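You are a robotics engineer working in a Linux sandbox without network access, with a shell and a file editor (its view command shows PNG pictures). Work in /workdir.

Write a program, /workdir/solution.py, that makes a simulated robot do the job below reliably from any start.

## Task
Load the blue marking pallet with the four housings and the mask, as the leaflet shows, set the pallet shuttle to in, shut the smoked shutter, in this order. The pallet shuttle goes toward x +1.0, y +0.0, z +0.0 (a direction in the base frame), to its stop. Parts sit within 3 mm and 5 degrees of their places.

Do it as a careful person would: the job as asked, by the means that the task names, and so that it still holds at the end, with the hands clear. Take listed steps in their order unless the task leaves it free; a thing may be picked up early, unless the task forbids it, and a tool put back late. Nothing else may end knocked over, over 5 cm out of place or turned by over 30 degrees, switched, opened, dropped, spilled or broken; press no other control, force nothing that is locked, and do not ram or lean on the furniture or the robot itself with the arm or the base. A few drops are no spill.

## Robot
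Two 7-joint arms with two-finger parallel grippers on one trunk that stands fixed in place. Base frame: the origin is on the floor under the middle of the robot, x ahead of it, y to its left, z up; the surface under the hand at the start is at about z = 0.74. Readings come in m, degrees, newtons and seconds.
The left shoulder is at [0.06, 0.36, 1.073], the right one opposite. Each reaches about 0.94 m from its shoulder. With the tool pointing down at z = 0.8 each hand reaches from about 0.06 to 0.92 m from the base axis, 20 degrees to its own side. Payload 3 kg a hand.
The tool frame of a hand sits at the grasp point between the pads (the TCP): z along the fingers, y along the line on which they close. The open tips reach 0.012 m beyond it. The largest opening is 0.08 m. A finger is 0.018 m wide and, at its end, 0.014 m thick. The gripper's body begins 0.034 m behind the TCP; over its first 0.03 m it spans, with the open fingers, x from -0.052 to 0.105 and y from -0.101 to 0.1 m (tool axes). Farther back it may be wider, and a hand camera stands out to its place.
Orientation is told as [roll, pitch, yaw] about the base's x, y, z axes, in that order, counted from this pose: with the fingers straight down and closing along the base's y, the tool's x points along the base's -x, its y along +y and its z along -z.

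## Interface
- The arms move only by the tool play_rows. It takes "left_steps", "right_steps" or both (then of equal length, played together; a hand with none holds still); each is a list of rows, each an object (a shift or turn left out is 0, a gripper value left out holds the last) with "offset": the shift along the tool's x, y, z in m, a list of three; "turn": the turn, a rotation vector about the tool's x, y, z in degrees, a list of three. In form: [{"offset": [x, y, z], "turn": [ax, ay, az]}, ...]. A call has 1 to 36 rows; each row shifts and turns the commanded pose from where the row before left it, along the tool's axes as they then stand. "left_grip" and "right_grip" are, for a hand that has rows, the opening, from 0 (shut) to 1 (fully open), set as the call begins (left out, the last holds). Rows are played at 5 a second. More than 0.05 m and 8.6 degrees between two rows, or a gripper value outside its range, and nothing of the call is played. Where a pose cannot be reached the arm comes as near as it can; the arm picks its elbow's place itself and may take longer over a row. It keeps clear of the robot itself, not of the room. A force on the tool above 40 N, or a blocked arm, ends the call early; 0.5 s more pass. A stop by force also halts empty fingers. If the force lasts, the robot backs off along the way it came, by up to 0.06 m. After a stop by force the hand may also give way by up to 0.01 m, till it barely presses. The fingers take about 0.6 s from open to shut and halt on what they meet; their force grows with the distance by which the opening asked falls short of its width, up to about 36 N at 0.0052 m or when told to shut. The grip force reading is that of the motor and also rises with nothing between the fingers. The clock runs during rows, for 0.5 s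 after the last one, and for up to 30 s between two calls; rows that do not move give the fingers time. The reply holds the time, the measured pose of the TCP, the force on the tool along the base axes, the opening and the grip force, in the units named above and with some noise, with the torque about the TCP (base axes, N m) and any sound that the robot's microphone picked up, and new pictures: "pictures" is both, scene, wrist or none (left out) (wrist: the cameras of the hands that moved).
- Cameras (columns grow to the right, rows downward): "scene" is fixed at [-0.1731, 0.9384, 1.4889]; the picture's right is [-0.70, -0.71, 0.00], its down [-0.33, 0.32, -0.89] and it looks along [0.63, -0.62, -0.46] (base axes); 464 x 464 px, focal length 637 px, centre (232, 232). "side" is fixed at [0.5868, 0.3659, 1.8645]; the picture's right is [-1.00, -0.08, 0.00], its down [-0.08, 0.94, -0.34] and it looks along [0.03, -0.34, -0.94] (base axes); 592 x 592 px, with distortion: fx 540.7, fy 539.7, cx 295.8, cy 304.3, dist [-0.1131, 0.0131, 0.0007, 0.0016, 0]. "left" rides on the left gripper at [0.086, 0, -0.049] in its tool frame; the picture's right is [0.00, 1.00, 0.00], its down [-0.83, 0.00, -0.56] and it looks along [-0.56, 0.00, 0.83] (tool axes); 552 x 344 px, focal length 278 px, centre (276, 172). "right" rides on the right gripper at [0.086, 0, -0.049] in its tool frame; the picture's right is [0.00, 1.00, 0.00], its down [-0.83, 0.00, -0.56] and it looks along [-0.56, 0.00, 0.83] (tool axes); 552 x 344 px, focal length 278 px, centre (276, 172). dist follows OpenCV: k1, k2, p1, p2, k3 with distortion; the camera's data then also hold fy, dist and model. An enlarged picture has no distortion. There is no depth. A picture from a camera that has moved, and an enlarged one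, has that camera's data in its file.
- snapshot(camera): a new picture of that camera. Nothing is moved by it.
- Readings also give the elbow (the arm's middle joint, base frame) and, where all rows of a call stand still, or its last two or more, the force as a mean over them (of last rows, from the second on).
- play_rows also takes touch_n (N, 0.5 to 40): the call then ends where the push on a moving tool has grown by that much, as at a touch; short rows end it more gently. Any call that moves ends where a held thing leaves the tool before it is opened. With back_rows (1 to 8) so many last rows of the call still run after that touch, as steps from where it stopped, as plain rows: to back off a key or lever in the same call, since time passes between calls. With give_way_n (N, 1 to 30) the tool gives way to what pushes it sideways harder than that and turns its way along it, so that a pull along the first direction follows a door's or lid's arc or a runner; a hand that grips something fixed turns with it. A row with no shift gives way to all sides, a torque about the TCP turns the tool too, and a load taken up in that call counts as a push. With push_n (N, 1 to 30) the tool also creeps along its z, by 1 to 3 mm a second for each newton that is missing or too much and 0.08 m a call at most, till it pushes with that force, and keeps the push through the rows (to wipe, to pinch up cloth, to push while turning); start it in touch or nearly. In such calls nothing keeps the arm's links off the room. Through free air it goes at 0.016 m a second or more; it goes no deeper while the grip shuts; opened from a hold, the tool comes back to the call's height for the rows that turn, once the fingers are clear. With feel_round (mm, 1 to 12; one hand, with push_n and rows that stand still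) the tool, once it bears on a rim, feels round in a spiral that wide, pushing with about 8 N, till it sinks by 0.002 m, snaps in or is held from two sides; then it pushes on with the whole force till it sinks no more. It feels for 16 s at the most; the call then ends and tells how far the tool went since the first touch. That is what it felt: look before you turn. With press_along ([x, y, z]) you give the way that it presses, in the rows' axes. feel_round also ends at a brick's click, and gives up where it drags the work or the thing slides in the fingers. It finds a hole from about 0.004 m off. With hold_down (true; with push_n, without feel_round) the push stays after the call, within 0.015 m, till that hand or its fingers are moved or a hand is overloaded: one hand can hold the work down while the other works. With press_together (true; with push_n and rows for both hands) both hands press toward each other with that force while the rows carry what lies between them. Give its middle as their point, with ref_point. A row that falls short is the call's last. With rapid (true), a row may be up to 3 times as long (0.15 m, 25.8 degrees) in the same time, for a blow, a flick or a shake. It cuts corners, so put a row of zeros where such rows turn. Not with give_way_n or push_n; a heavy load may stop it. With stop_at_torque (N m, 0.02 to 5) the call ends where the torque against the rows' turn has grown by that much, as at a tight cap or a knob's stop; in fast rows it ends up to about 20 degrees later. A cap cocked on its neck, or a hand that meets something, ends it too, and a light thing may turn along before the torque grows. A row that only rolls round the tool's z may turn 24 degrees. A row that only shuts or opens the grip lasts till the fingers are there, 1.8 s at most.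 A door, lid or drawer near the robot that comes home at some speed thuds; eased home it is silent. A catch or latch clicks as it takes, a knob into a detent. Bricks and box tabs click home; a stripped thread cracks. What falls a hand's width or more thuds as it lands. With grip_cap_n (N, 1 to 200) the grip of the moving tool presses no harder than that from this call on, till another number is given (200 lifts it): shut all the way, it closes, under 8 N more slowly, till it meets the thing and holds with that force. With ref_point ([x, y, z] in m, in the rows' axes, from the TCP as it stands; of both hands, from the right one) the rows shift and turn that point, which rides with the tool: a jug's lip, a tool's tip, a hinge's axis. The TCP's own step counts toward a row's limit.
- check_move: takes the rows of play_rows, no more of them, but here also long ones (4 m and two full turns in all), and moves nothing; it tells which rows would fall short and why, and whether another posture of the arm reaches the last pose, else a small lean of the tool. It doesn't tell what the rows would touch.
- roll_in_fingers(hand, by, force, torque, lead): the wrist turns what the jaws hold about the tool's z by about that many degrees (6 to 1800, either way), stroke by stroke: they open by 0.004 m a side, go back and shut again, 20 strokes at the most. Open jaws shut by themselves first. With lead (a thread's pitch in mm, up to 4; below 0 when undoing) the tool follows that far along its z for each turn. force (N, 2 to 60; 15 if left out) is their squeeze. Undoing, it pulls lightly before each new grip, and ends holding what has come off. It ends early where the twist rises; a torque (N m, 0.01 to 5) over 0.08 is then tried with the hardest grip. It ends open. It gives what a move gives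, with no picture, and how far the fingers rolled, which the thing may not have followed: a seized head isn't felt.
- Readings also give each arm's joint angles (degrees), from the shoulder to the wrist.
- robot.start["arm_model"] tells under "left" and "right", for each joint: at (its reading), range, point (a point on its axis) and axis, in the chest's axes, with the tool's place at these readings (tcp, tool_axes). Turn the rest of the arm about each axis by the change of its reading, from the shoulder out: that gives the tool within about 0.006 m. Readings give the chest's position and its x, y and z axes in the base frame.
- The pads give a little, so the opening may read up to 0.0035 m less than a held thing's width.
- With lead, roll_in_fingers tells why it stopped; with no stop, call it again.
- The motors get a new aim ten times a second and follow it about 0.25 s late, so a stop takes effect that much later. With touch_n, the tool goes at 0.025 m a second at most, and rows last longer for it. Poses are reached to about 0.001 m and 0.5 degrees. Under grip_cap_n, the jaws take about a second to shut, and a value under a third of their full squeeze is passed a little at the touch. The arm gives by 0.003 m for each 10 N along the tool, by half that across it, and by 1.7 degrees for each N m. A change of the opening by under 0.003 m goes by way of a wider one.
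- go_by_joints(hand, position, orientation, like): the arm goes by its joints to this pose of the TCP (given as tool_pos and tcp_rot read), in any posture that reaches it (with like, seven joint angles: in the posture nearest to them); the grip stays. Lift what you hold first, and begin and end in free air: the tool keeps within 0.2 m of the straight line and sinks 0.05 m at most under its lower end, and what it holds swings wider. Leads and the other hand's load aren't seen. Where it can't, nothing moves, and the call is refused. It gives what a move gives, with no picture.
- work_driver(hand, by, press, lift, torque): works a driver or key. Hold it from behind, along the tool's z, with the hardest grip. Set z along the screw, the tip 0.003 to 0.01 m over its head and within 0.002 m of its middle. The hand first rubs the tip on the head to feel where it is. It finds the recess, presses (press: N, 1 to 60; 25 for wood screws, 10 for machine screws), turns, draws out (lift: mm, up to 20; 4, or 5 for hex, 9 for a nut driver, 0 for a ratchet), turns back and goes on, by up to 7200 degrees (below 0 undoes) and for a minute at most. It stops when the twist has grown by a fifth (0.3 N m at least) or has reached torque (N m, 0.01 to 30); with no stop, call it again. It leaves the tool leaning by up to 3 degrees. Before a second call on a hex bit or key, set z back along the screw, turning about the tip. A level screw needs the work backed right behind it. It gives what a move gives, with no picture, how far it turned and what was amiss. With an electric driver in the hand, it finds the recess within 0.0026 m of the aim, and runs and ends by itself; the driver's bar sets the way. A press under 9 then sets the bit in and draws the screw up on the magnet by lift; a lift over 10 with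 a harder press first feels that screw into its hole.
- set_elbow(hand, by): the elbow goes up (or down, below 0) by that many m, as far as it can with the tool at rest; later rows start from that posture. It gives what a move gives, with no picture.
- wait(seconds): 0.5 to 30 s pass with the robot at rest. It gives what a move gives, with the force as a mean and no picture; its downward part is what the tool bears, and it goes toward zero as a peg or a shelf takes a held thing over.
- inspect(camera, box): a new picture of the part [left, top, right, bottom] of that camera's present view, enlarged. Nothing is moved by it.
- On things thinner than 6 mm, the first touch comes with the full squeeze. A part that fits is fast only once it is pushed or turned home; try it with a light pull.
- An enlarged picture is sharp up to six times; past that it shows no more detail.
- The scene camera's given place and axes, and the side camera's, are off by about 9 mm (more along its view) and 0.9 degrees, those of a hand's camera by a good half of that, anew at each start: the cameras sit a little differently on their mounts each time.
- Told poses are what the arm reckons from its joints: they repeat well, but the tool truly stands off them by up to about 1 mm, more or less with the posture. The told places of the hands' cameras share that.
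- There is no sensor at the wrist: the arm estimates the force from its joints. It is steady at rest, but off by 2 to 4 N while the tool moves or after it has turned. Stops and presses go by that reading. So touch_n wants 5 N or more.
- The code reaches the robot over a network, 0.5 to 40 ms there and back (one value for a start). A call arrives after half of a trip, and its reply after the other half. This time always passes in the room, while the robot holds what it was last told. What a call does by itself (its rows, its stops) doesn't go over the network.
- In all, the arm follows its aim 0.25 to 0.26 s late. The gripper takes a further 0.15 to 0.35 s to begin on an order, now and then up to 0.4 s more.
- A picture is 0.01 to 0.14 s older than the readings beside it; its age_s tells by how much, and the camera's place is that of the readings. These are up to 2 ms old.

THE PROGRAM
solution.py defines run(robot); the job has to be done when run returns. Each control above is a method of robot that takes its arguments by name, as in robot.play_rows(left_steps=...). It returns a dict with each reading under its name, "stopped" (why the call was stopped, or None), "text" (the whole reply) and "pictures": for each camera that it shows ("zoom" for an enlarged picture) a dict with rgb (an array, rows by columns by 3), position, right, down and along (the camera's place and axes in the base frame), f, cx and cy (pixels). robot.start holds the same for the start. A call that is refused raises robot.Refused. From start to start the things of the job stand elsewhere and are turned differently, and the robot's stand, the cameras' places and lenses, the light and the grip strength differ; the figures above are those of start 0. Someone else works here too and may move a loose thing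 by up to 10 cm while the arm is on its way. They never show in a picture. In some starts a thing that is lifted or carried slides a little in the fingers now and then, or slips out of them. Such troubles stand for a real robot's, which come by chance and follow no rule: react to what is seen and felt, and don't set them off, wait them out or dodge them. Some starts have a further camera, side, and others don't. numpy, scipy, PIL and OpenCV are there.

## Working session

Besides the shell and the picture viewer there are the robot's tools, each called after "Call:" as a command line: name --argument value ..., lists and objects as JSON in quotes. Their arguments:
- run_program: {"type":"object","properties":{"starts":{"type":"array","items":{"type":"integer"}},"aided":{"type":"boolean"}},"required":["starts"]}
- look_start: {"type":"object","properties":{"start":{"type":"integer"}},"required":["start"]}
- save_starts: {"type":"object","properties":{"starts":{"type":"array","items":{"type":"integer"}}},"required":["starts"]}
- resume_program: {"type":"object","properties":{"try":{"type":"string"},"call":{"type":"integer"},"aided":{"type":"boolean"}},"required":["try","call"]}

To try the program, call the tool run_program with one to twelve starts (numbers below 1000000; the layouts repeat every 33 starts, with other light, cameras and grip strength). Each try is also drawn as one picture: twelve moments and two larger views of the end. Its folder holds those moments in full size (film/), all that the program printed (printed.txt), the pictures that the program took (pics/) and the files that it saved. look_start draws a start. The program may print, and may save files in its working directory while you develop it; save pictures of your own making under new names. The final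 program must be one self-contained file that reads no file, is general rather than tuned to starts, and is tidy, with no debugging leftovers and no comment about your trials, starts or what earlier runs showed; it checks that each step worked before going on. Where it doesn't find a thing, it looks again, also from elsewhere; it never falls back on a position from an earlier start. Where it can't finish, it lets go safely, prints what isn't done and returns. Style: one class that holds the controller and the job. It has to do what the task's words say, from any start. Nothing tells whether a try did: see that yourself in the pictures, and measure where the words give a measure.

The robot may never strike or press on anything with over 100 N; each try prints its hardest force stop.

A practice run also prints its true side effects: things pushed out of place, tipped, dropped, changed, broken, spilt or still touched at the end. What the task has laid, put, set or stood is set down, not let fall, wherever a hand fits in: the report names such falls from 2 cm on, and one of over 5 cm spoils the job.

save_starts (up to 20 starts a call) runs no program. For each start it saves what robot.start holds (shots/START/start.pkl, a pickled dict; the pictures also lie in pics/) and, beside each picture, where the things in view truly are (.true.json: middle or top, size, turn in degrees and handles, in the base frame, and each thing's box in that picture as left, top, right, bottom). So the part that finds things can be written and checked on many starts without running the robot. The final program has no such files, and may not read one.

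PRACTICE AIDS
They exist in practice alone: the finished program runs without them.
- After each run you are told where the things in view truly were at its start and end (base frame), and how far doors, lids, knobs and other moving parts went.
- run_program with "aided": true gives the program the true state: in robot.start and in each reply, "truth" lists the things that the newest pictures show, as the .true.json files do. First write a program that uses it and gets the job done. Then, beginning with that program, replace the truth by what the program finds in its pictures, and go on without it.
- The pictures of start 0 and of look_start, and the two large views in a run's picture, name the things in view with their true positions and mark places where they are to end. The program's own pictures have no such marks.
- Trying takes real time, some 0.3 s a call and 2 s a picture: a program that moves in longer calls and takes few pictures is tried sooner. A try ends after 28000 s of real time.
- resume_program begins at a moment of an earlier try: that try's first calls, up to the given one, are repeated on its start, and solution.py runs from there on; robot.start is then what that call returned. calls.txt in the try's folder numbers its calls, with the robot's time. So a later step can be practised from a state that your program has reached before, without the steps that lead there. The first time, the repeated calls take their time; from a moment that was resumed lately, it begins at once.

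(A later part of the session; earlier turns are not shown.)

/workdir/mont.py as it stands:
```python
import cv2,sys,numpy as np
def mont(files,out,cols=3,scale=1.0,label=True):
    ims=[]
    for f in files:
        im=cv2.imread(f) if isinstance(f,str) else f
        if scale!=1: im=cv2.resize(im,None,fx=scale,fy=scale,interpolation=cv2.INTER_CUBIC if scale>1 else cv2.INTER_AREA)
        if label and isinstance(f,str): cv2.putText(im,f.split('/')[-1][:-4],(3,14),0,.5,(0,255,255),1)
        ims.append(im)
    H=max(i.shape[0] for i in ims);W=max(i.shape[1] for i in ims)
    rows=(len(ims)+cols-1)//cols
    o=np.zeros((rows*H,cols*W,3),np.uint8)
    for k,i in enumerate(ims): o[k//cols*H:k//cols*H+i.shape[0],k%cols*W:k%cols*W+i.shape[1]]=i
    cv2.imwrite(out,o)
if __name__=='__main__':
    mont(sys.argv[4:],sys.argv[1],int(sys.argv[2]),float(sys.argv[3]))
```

View /workdir/v/a.png

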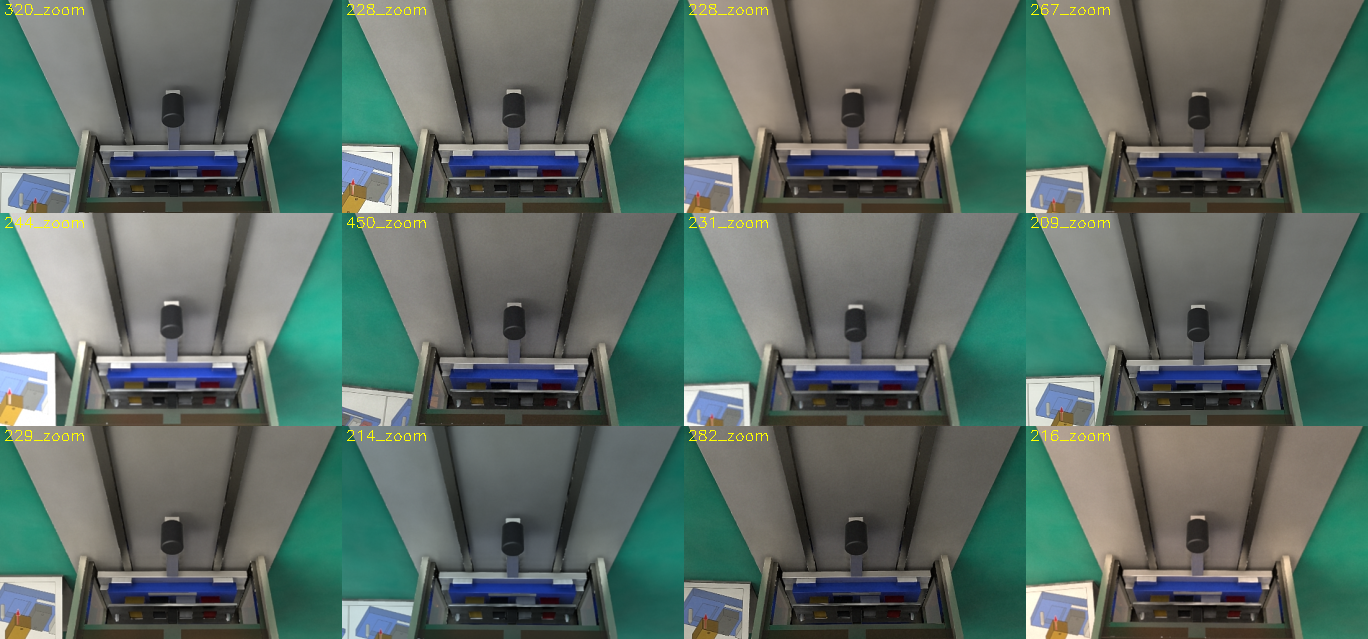

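```bash
cd /workdir && python3 -c "
import glob,cv2,numpy as np
from mont import mont
ims=[]
for s in range(224,236):
    f=sorted(glob.glob(f'runs/044_start{s}/pics/*_zoom.png'))[-2]
    im=cv2.imread(f); H,W=im.shape[:2]
    c=im[int(H*.66):int(H*.98),int(W*.27):int(W*.75)].astype(float)
    c=(255*(c/255)**0.7).astype(np.uint8).copy()
    cv2.putText(c,str(s),(2,12),0,.45,(0,255,255),1)
    ims.append(c)
mont(ims,'v/b.png',3,1.7)
"
```

```text
(no output)
```

View /workdir/v/b.png

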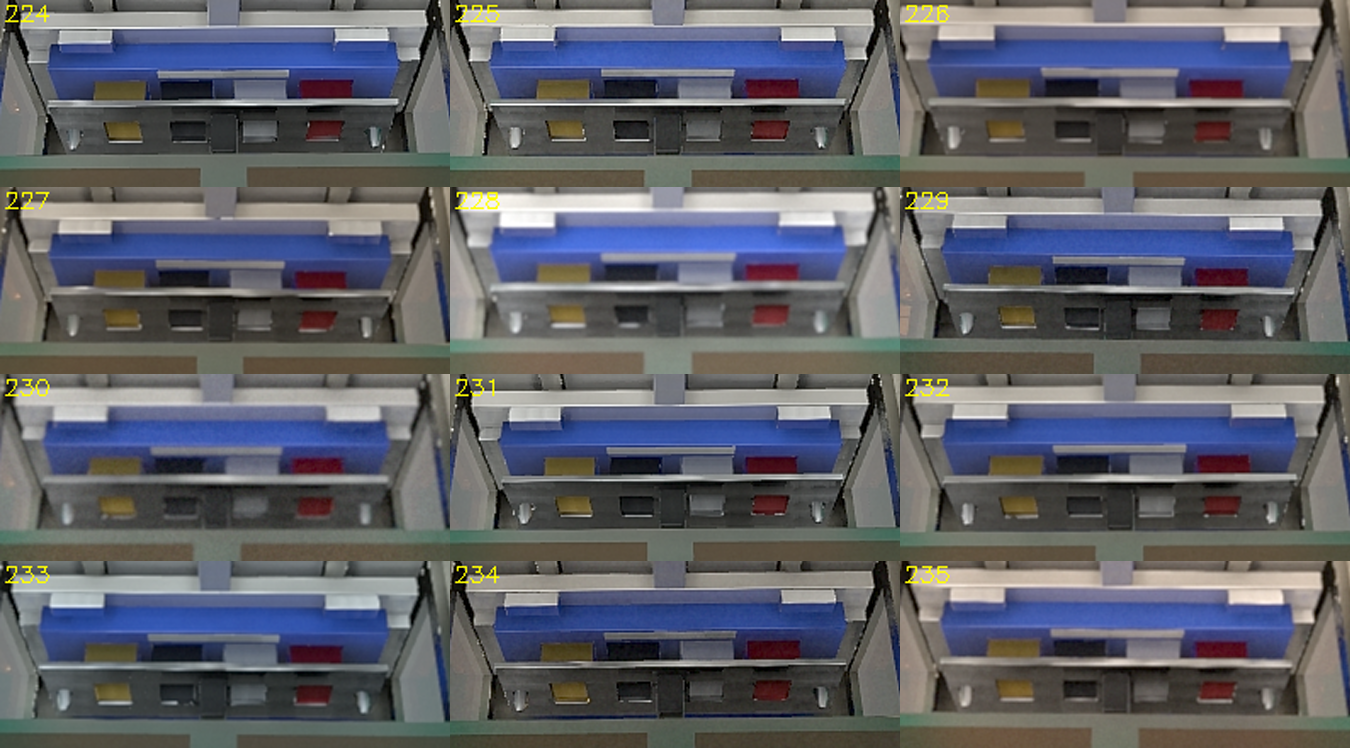

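Call:
run_program --starts '[236,237,238,239,240,241,242,243,244]'

```text
start 236: the program ran to its end; ended at 364 s after 230 calls; force stops 0; side effects: none; picture: runs/045_start236/film.png
truly, at the start (base frame, m): sensor housing middle [0.523, 0.266, 0.751], turned 75.0 degrees; sensor housing middle [0.572, -0.245, 0.751], turned -167.0 degrees; sensor housing middle [0.475, 0.322, 0.751], turned 68.0 degrees; sensor housing middle [0.496, -0.099, 0.751], turned 19.0 degrees; marking mask middle [0.634, 0.319, 0.751], turned -87.0 degrees; pallet shuttle middle [0.523, 0.09, 0.763], slid to 0.0 (shut 0.0, open 0.195); smoked shutter middle [0.668, 0.09, 0.894], slid to 0.0846 (shut 0.0, open 0.085); leaflet middle [0.796, -0.281, 0.873], turned -90.0 degrees; marking pallet middle [0.535, 0.09, 0.785], turned -90.0 degrees
truly, at the end (base frame, m): sensor housing middle [0.731, 0.139, 0.782], turned 91.0 degrees; sensor housing middle [0.73, 0.108, 0.782], turned -90.0 degrees; sensor housing middle [0.73, 0.074, 0.782], turned 90.0 degrees; sensor housing middle [0.731, 0.043, 0.782], turned 89.0 degrees; marking mask middle [0.731, 0.09, 0.804], turned -90.0 degrees; pallet shuttle middle [0.718, 0.09, 0.763], slid to 0.195 (shut 0.0, open 0.195); smoked shutter middle [0.668, 0.09, 0.81], slid to -0.0 (shut 0.0, open 0.085)
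truly, parts that move: pallet shuttle slides from 0 (shut) to 195 (open) mm: 0 at the start, 0 to 195 on the way, 195 at the end; smoked shutter slides from 0 (shut) to 85 (open) mm: 84.6 at the start, -0 to 84.6 on the way, -0 at the end
Mishap: the gold housing slipped out of the fingers.
Done: the pallet is loaded, the shuttle is in and the shutter is shut.

start 237: the program ran to its end; ended at 642 s after 400 calls; force stops 0; side effects: none; picture: runs/045_start237/film.png
truly, at the start (base frame, m): sensor housing middle [0.639, 0.282, 0.751], turned -43.0 degrees; sensor housing middle [0.475, -0.052, 0.751], turned 23.0 degrees; sensor housing middle [0.489, 0.074, 0.751], turned 135.0 degrees; sensor housing middle [0.606, -0.223, 0.751], turned -158.0 degrees; marking mask middle [0.711, 0.177, 0.751], turned -172.0 degrees; pallet shuttle middle [0.623, -0.01, 0.763], slid to 0.0 (shut 0.0, open 0.195); smoked shutter middle [0.768, -0.01, 0.894], slid to 0.0846 (shut 0.0, open 0.085); marking pallet middle [0.635, -0.01, 0.785], turned -90.0 degrees
truly, at the end (base frame, m): sensor housing middle [0.83, 0.039, 0.782], turned 90.0 degrees; sensor housing middle [0.83, 0.008, 0.782], turned -90.0 degrees; sensor housing middle [0.83, -0.026, 0.782], turned 90.0 degrees; sensor housing middle [0.83, -0.057, 0.782], turned -90.0 degrees; marking mask middle [0.83, -0.009, 0.804], turned -90.0 degrees; pallet shuttle middle [0.818, -0.01, 0.763], slid to 0.195 (shut 0.0, open 0.195); smoked shutter middle [0.768, -0.01, 0.81], slid to -0.0 (shut 0.0, open 0.085)
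truly, parts that move: pallet shuttle slides from 0 (shut) to 195 (open) mm: 0 at the start, 0 to 195 on the way, 195 at the end; smoked shutter slides from 0 (shut) to 85 (open) mm: 84.6 at the start, -0 to 84.6 on the way, -0 at the end
Mishap: the red housing slipped out of the fingers.
Mishap: the black housing slipped out of the fingers.
Mishap: the black housing is not where it was seen.
Mishap: the mask slipped out of the fingers.
Done: the pallet is loaded, the shuttle is in and the shutter is shut.

start 238: the program ran to its end; ended at 347 s after 222 calls; force stops 0; side effects: none; picture: runs/045_start238/film.png
truly, at the start (base frame, m): sensor housing middle [0.577, 0.351, 0.751], turned -54.0 degrees; sensor housing middle [0.481, -0.026, 0.751], turned 127.0 degrees; sensor housing middle [0.493, 0.225, 0.751], turned -145.0 degrees; sensor housing middle [0.618, -0.093, 0.751], turned 81.0 degrees; marking mask middle [0.767, 0.317, 0.751], turned -21.0 degrees; pallet shuttle middle [0.623, 0.09, 0.763], slid to 0.0 (shut 0.0, open 0.195); smoked shutter middle [0.768, 0.09, 0.894], slid to 0.0846 (shut 0.0, open 0.085); marking pallet middle [0.635, 0.09, 0.785], turned -90.0 degrees; leaflet middle [0.93, -0.261, 0.873], turned -82.0 degrees
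truly, at the end (base frame, m): sensor housing middle [0.831, 0.139, 0.782], turned -90.0 degrees; sensor housing middle [0.831, 0.108, 0.782], turned 90.0 degrees; sensor housing middle [0.831, 0.074, 0.782], turned -90.0 degrees; sensor housing middle [0.831, 0.043, 0.782], turned 90.0 degrees; marking mask middle [0.831, 0.091, 0.804], turned -90.0 degrees; pallet shuttle middle [0.818, 0.09, 0.763], slid to 0.195 (shut 0.0, open 0.195); smoked shutter middle [0.768, 0.09, 0.81], slid to -0.0 (shut 0.0, open 0.085)
truly, parts that move: pallet shuttle slides from 0 (shut) to 195 (open) mm: 0 at the start, 0 to 195 on the way, 195 at the end; smoked shutter slides from 0 (shut) to 85 (open) mm: 84.6 at the start, -0 to 84.6 on the way, -0 at the end
Done: the pallet is loaded, the shuttle is in and the shutter is shut.

start 239: the program ran to its end; ended at 328 s after 211 calls; force stops 0; side effects: none; picture: runs/045_start239/film.png
truly, at the start (base frame, m): sensor housing middle [0.58, 0.164, 0.751], turned 152.0 degrees; sensor housing middle [0.718, 0.216, 0.751], turned 97.0 degrees; sensor housing middle [0.599, 0.31, 0.751], turned 27.0 degrees; sensor housing middle [0.608, -0.177, 0.751], turned -154.0 degrees; marking mask middle [0.862, 0.386, 0.751], turned 149.0 degrees; pallet shuttle middle [0.723, 0.04, 0.763], slid to 0.0 (shut 0.0, open 0.195); smoked shutter middle [0.868, 0.04, 0.894], slid to 0.0846 (shut 0.0, open 0.085); marking pallet middle [0.735, 0.04, 0.785], turned -90.0 degrees
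truly, at the end (base frame, m): sensor housing middle [0.93, 0.088, 0.782], turned 90.0 degrees; sensor housing middle [0.931, 0.057, 0.782], turned 90.0 degrees; sensor housing middle [0.931, 0.023, 0.782], turned 90.0 degrees; sensor housing middle [0.931, -0.008, 0.782], turned -90.0 degrees; marking mask middle [0.931, 0.04, 0.804], turned 90.0 degrees; pallet shuttle middle [0.918, 0.04, 0.763], slid to 0.195 (shut 0.0, open 0.195); smoked shutter middle [0.868, 0.04, 0.81], slid to -0.0 (shut 0.0, open 0.085)
truly, parts that move: pallet shuttle slides from 0 (shut) to 195 (open) mm: 0 at the start, 0 to 195 on the way, 195 at the end; smoked shutter slides from 0 (shut) to 85 (open) mm: 84.6 at the start, -0 to 84.6 on the way, -0 at the end
Done: the pallet is loaded, the shuttle is in and the shutter is shut.

start 240: the program ran to its end; ended at 316 s after 191 calls; force stops 0; side effects: none; picture: runs/045_start240/film.png
truly, at the start (base frame, m): sensor housing middle [0.518, 0.235, 0.751], turned -35.0 degrees; sensor housing middle [0.659, -0.22, 0.751], turned 112.0 degrees; sensor housing middle [0.585, 0.244, 0.751], turned 145.0 degrees; sensor housing middle [0.496, -0.256, 0.751], turned 137.0 degrees; marking mask middle [0.773, 0.226, 0.751], turned -14.0 degrees; pallet shuttle middle [0.623, -0.01, 0.763], slid to 0.0 (shut 0.0, open 0.195); smoked shutter middle [0.768, -0.01, 0.894], slid to 0.0846 (shut 0.0, open 0.085); leaflet middle [0.865, -0.373, 0.873], turned -94.0 degrees; marking pallet middle [0.635, -0.01, 0.785], turned -90.0 degrees
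truly, at the end (base frame, m): sensor housing middle [0.83, 0.039, 0.782], turned -90.0 degrees; sensor housing middle [0.83, 0.007, 0.782], turned 90.0 degrees; sensor housing middle [0.83, -0.027, 0.782], turned 90.0 degrees; sensor housing middle [0.83, -0.058, 0.782], turned 90.0 degrees; marking mask middle [0.83, -0.01, 0.804], turned -90.0 degrees; pallet shuttle middle [0.818, -0.01, 0.763], slid to 0.195 (shut 0.0, open 0.195); smoked shutter middle [0.768, -0.01, 0.81], slid to -0.0 (shut 0.0, open 0.085)
truly, parts that move: pallet shuttle slides from 0 (shut) to 195 (open) mm: 0 at the start, 0 to 195 on the way, 195 at the end; smoked shutter slides from 0 (shut) to 85 (open) mm: 84.6 at the start, -0 to 84.6 on the way, -0 at the end
Done: the pallet is loaded, the shuttle is in and the shutter is shut.

start 241: the program ran to its end; ended at 332 s after 212 calls; force stops 0; side effects: none; picture: runs/045_start241/film.png
truly, at the start (base frame, m): sensor housing middle [0.714, 0.228, 0.751], turned -4.0 degrees; sensor housing middle [0.601, 0.04, 0.751], turned -94.0 degrees; sensor housing middle [0.792, 0.212, 0.751], turned 150.0 degrees; sensor housing middle [0.725, -0.197, 0.751], turned 13.0 degrees; marking mask middle [0.832, 0.322, 0.751], turned 20.0 degrees; pallet shuttle middle [0.723, -0.01, 0.763], slid to 0.0 (shut 0.0, open 0.195); smoked shutter middle [0.868, -0.01, 0.894], slid to 0.0846 (shut 0.0, open 0.085); marking pallet middle [0.735, -0.01, 0.785], turned -90.0 degrees
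truly, at the end (base frame, m): sensor housing middle [0.93, 0.038, 0.782], turned 90.0 degrees; sensor housing middle [0.93, 0.007, 0.782], turned -90.0 degrees; sensor housing middle [0.93, -0.027, 0.782], turned 90.0 degrees; sensor housing middle [0.931, -0.057, 0.782], turned 90.0 degrees; marking mask middle [0.93, -0.009, 0.804], turned 91.0 degrees; pallet shuttle middle [0.918, -0.01, 0.763], slid to 0.195 (shut 0.0, open 0.195); smoked shutter middle [0.868, -0.01, 0.81], slid to -0.0 (shut 0.0, open 0.085)
truly, parts that move: pallet shuttle slides from 0 (shut) to 195 (open) mm: 0 at the start, 0 to 195 on the way, 195 at the end; smoked shutter slides from 0 (shut) to 85 (open) mm: 84.6 at the start, 0 to 84.7 on the way, -0 at the end
Mishap: the red housing is not where it was seen.
Done: the pallet is loaded, the shuttle is in and the shutter is shut.

start 242: the program ran to its end; ended at 319 s after 195 calls; force stops 0; side effects: none; picture: runs/045_start242/film.png
truly, at the start (base frame, m): sensor housing middle [0.574, 0.026, 0.751], turned 144.0 degrees; sensor housing middle [0.629, -0.294, 0.751], turned 86.0 degrees; sensor housing middle [0.671, 0.165, 0.751], turned -137.0 degrees; sensor housing middle [0.702, -0.231, 0.751], turned -66.0 degrees; marking mask middle [0.693, 0.318, 0.751], turned -122.0 degrees; pallet shuttle middle [0.723, -0.01, 0.763], slid to 0.0 (shut 0.0, open 0.195); smoked shutter middle [0.868, -0.01, 0.894], slid to 0.0846 (shut 0.0, open 0.085); marking pallet middle [0.735, -0.01, 0.785], turned -90.0 degrees
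truly, at the end (base frame, m): sensor housing middle [0.931, 0.038, 0.782], turned 90.0 degrees; sensor housing middle [0.931, 0.008, 0.782], turned 90.0 degrees; sensor housing middle [0.93, -0.026, 0.782], turned -90.0 degrees; sensor housing middle [0.931, -0.057, 0.782], turned -90.0 degrees; marking mask middle [0.931, -0.01, 0.804], turned -90.0 degrees; pallet shuttle middle [0.918, -0.01, 0.763], slid to 0.195 (shut 0.0, open 0.195); smoked shutter middle [0.868, -0.01, 0.81], slid to -0.0 (shut 0.0, open 0.085)
truly, parts that move: pallet shuttle slides from 0 (shut) to 195 (open) mm: 0 at the start, 0 to 195 on the way, 195 at the end; smoked shutter slides from 0 (shut) to 85 (open) mm: 84.6 at the start, -0 to 84.6 on the way, -0 at the end
Done: the pallet is loaded, the shuttle is in and the shutter is shut.

start 243: the program ran to its end; ended at 317 s after 198 calls; force stops 0; side effects: none; picture: runs/045_start243/film.png
truly, at the start (base frame, m): sensor housing middle [0.635, 0.27, 0.751], turned 17.0 degrees; sensor housing middle [0.543, -0.15, 0.751], turned -123.0 degrees; sensor housing middle [0.84, 0.237, 0.751], turned 94.0 degrees; sensor housing middle [0.744, -0.152, 0.751], turned -10.0 degrees; marking mask middle [0.659, 0.42, 0.751], turned 150.0 degrees; pallet shuttle middle [0.673, 0.04, 0.763], slid to 0.0 (shut 0.0, open 0.195); smoked shutter middle [0.818, 0.04, 0.894], slid to 0.0846 (shut 0.0, open 0.085); marking pallet middle [0.685, 0.04, 0.785], turned -90.0 degrees
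truly, at the end (base frame, m): sensor housing middle [0.88, 0.088, 0.782], turned 90.0 degrees; sensor housing middle [0.88, 0.058, 0.782], turned -90.0 degrees; sensor housing middle [0.88, 0.024, 0.782], turned 90.0 degrees; sensor housing middle [0.88, -0.007, 0.782], turned -90.0 degrees; marking mask middle [0.88, 0.04, 0.804], turned 90.0 degrees; pallet shuttle middle [0.868, 0.04, 0.763], slid to 0.195 (shut 0.0, open 0.195); smoked shutter middle [0.818, 0.04, 0.81], slid to -0.0 (shut 0.0, open 0.085)
truly, parts that move: pallet shuttle slides from 0 (shut) to 195 (open) mm: 0 at the start, 0 to 195 on the way, 195 at the end; smoked shutter slides from 0 (shut) to 85 (open) mm: 84.6 at the start, -0 to 84.6 on the way, -0 at the end
Done: the pallet is loaded, the shuttle is in and the shutter is shut.

start 244: the program ran to its end; ended at 590 s after 368 calls; force stops 0; side effects: none; picture: runs/045_start244/film.png
truly, at the start (base frame, m): sensor housing middle [0.694, 0.157, 0.751], turned 62.0 degrees; sensor housing middle [0.614, -0.256, 0.751], turned 48.0 degrees; sensor housing middle [0.541, 0.154, 0.751], turned 90.0 degrees; sensor housing middle [0.688, -0.232, 0.751], turned -112.0 degrees; marking mask middle [0.608, 0.391, 0.751], turned 173.0 degrees; pallet shuttle middle [0.673, -0.01, 0.763], slid to 0.0 (shut 0.0, open 0.195); smoked shutter middle [0.818, -0.01, 0.894], slid to 0.0846 (shut 0.0, open 0.085); marking pallet middle [0.685, -0.01, 0.785], turned -90.0 degrees
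truly, at the end (base frame, m): sensor housing middle [0.88, 0.038, 0.782], turned 90.0 degrees; sensor housing middle [0.88, 0.006, 0.782], turned 90.0 degrees; sensor housing middle [0.88, -0.028, 0.782], turned 90.0 degrees; sensor housing middle [0.88, -0.058, 0.782], turned -90.0 degrees; marking mask middle [0.881, -0.011, 0.804], turned 90.0 degrees; pallet shuttle middle [0.868, -0.01, 0.763], slid to 0.195 (shut 0.0, open 0.195); smoked shutter middle [0.818, -0.01, 0.81], slid to -0.0 (shut 0.0, open 0.085)
truly, parts that move: pallet shuttle slides from 0 (shut) to 195 (open) mm: 0 at the start, 0 to 195 on the way, 195 at the end; smoked shutter slides from 0 (shut) to 85 (open) mm: 84.6 at the start, -0 to 84.6 on the way, -0 at the end
Mishap: the silver housing slipped out of the fingers.
Mishap: the black housing is not where it was seen.
Mishap: the gold housing slipped out of the fingers.
Done: the pallet is loaded, the shuttle is in and the shutter is shut.
```

```bash
cd /workdir && python3 -c "
import glob,cv2,numpy as np
from mont import mont
ims=[]
for s in range(236,245):
    f=sorted(glob.glob(f'runs/045_start{s}/pics/*_zoom.png'))[-2]
    im=cv2.imread(f); H,W=im.shape[:2]
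    c=im[int(H*.66):int(H*.98),int(W*.27):int(W*.75)].astype(float)
    c=(255*(c/255)**0.7).astype(np.uint8).copy()
    cv2.putText(c,str(s),(2,12),0,.45,(0,255,255),1)
    ims.append(c)
mont(ims,'v/c.png',3,1.7)
"
for r in 043 044 045; do for d in runs/${r}_start*; do echo "$d: slips $(grep -c 'slipped' $d/printed.txt) moved $(grep -c 'not where' $d/printed.txt) other: $(grep 'Mishap' $d/printed.txt | grep -v slipped | grep -v 'not where') | $(tail -1 $d/printed.txt | cut -c1-5)"; done; done
cat runs/04[345]_start*/printed.txt | grep -c slipped; grep -l slipped runs/04[345]_start*/printed.txt | wc -l;  cat runs/04[345]_start*/printed.txt | grep -c 'not where'
cmp solution.py final_candidate_4.py && echo same; grep -nE "open\(|imwrite|imread|pickle|truth|savez|np\.load" solution.py; grep -c '^class ' solution.py
```

```text
runs/043_start212: slips 1 moved 0 other:  | Done:
runs/043_start213: slips 0 moved 1 other:  | Done:
runs/043_start214: slips 0 moved 0 other:  | Done:
runs/043_start215: slips 0 moved 0 other:  | Done:
runs/043_start216: slips 0 moved 0 other:  | Done:
runs/043_start217: slips 2 moved 1 other:  | Done:
runs/043_start218: slips 0 moved 0 other: Mishap: the fingers met something on the way to the mask. | Done:
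runs/043_start219: slips 0 moved 0 other:  | Done:
runs/043_start220: slips 0 moved 0 other:  | Done:
runs/043_start221: slips 2 moved 0 other:  | Done:
runs/043_start222: slips 0 moved 0 other:  | Done:
runs/043_start223: slips 2 moved 0 other:  | Done:
runs/044_start224: slips 2 moved 0 other:  | Done:
runs/044_start225: slips 0 moved 0 other:  | Done:
runs/044_start226: slips 0 moved 0 other:  | Done:
runs/044_start227: slips 0 moved 1 other:  | Done:
runs/044_start228: slips 0 moved 0 other:  | Done:
runs/044_start229: slips 2 moved 0 other:  | Done:
runs/044_start230: slips 0 moved 1 other:  | Done:
runs/044_start231: slips 0 moved 0 other:  | Done:
runs/044_start232: slips 0 moved 1 other:  | Done:
runs/044_start233: slips 0 moved 0 other:  | Done:
runs/044_start234: slips 1 moved 0 other:  | Done:
runs/044_start235: slips 0 moved 0 other:  | Done:
runs/045_start236: slips 1 moved 0 other:  | Done:
runs/045_start237: slips 3 moved 1 other:  | Done:
runs/045_start238: slips 0 moved 0 other:  | Done:
runs/045_start239: slips 0 moved 0 other:  | Done:
runs/045_start240: slips 0 moved 0 other:  | Done:
runs/045_start241: slips 0 moved 1 other:  | Done:
runs/045_start242: slips 0 moved 0 other:  | Done:
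runs/045_start243: slips 0 moved 0 other:  | Done:
runs/045_start244: slips 2 moved 1 other:  | Done:
18
10
8
same
1
```

View /workdir/v/c.png

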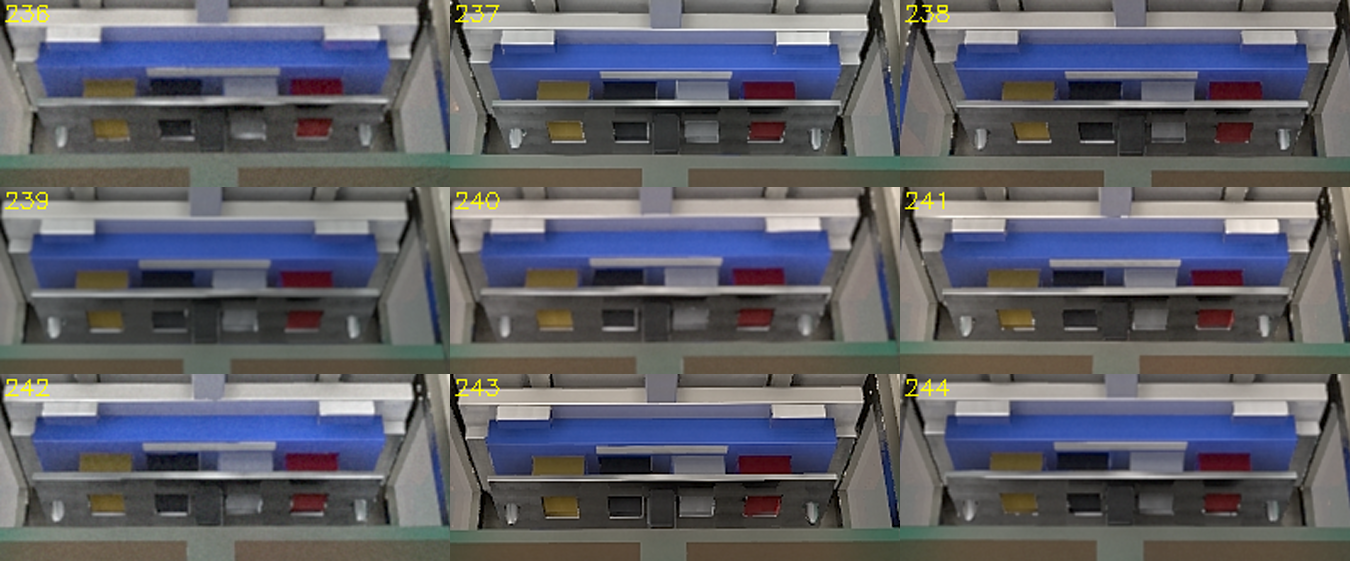

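View /workdir/runs/045_start237/film.png

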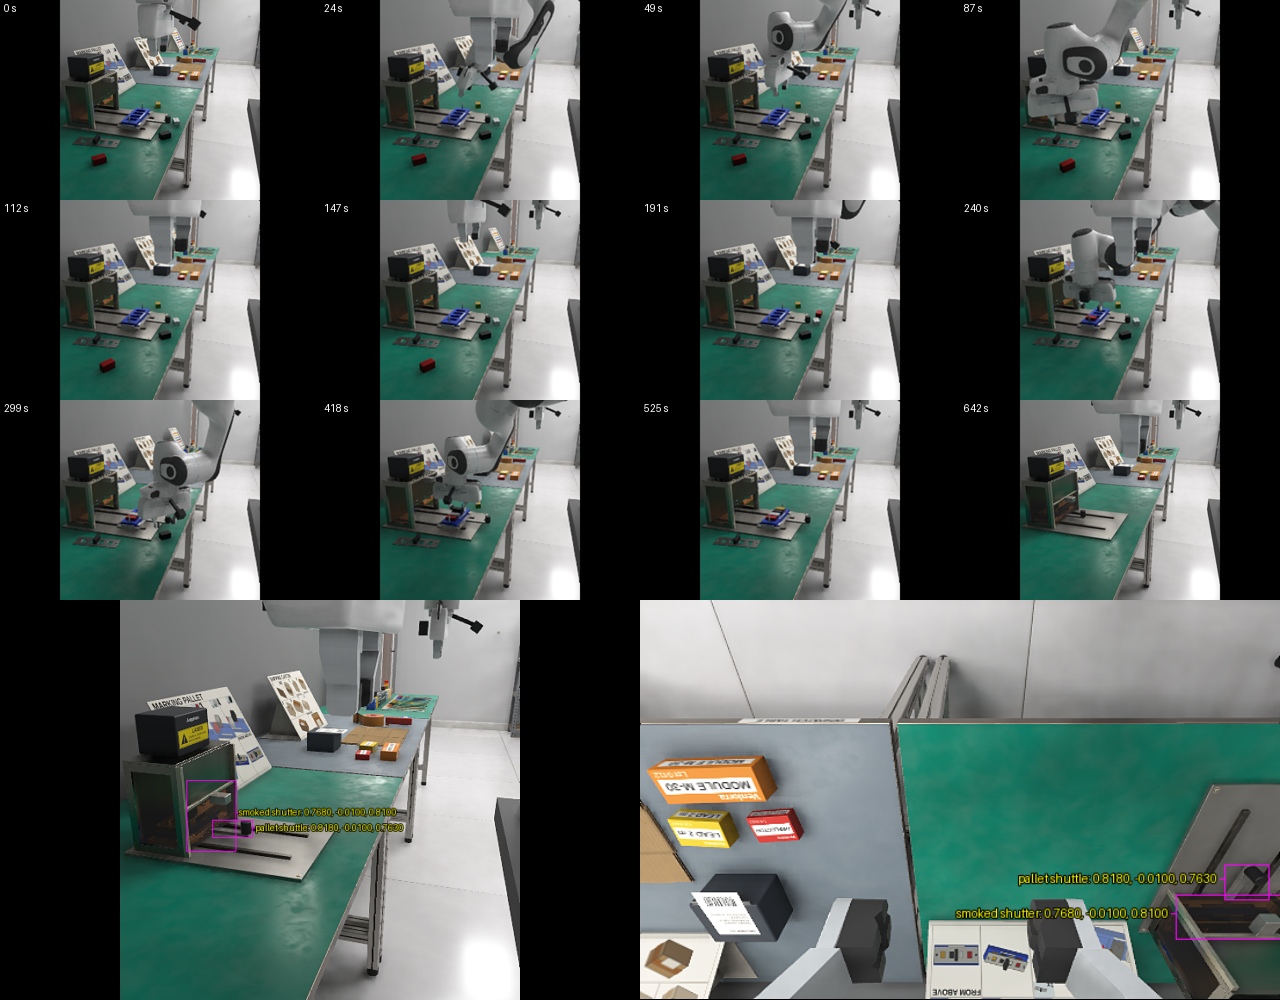

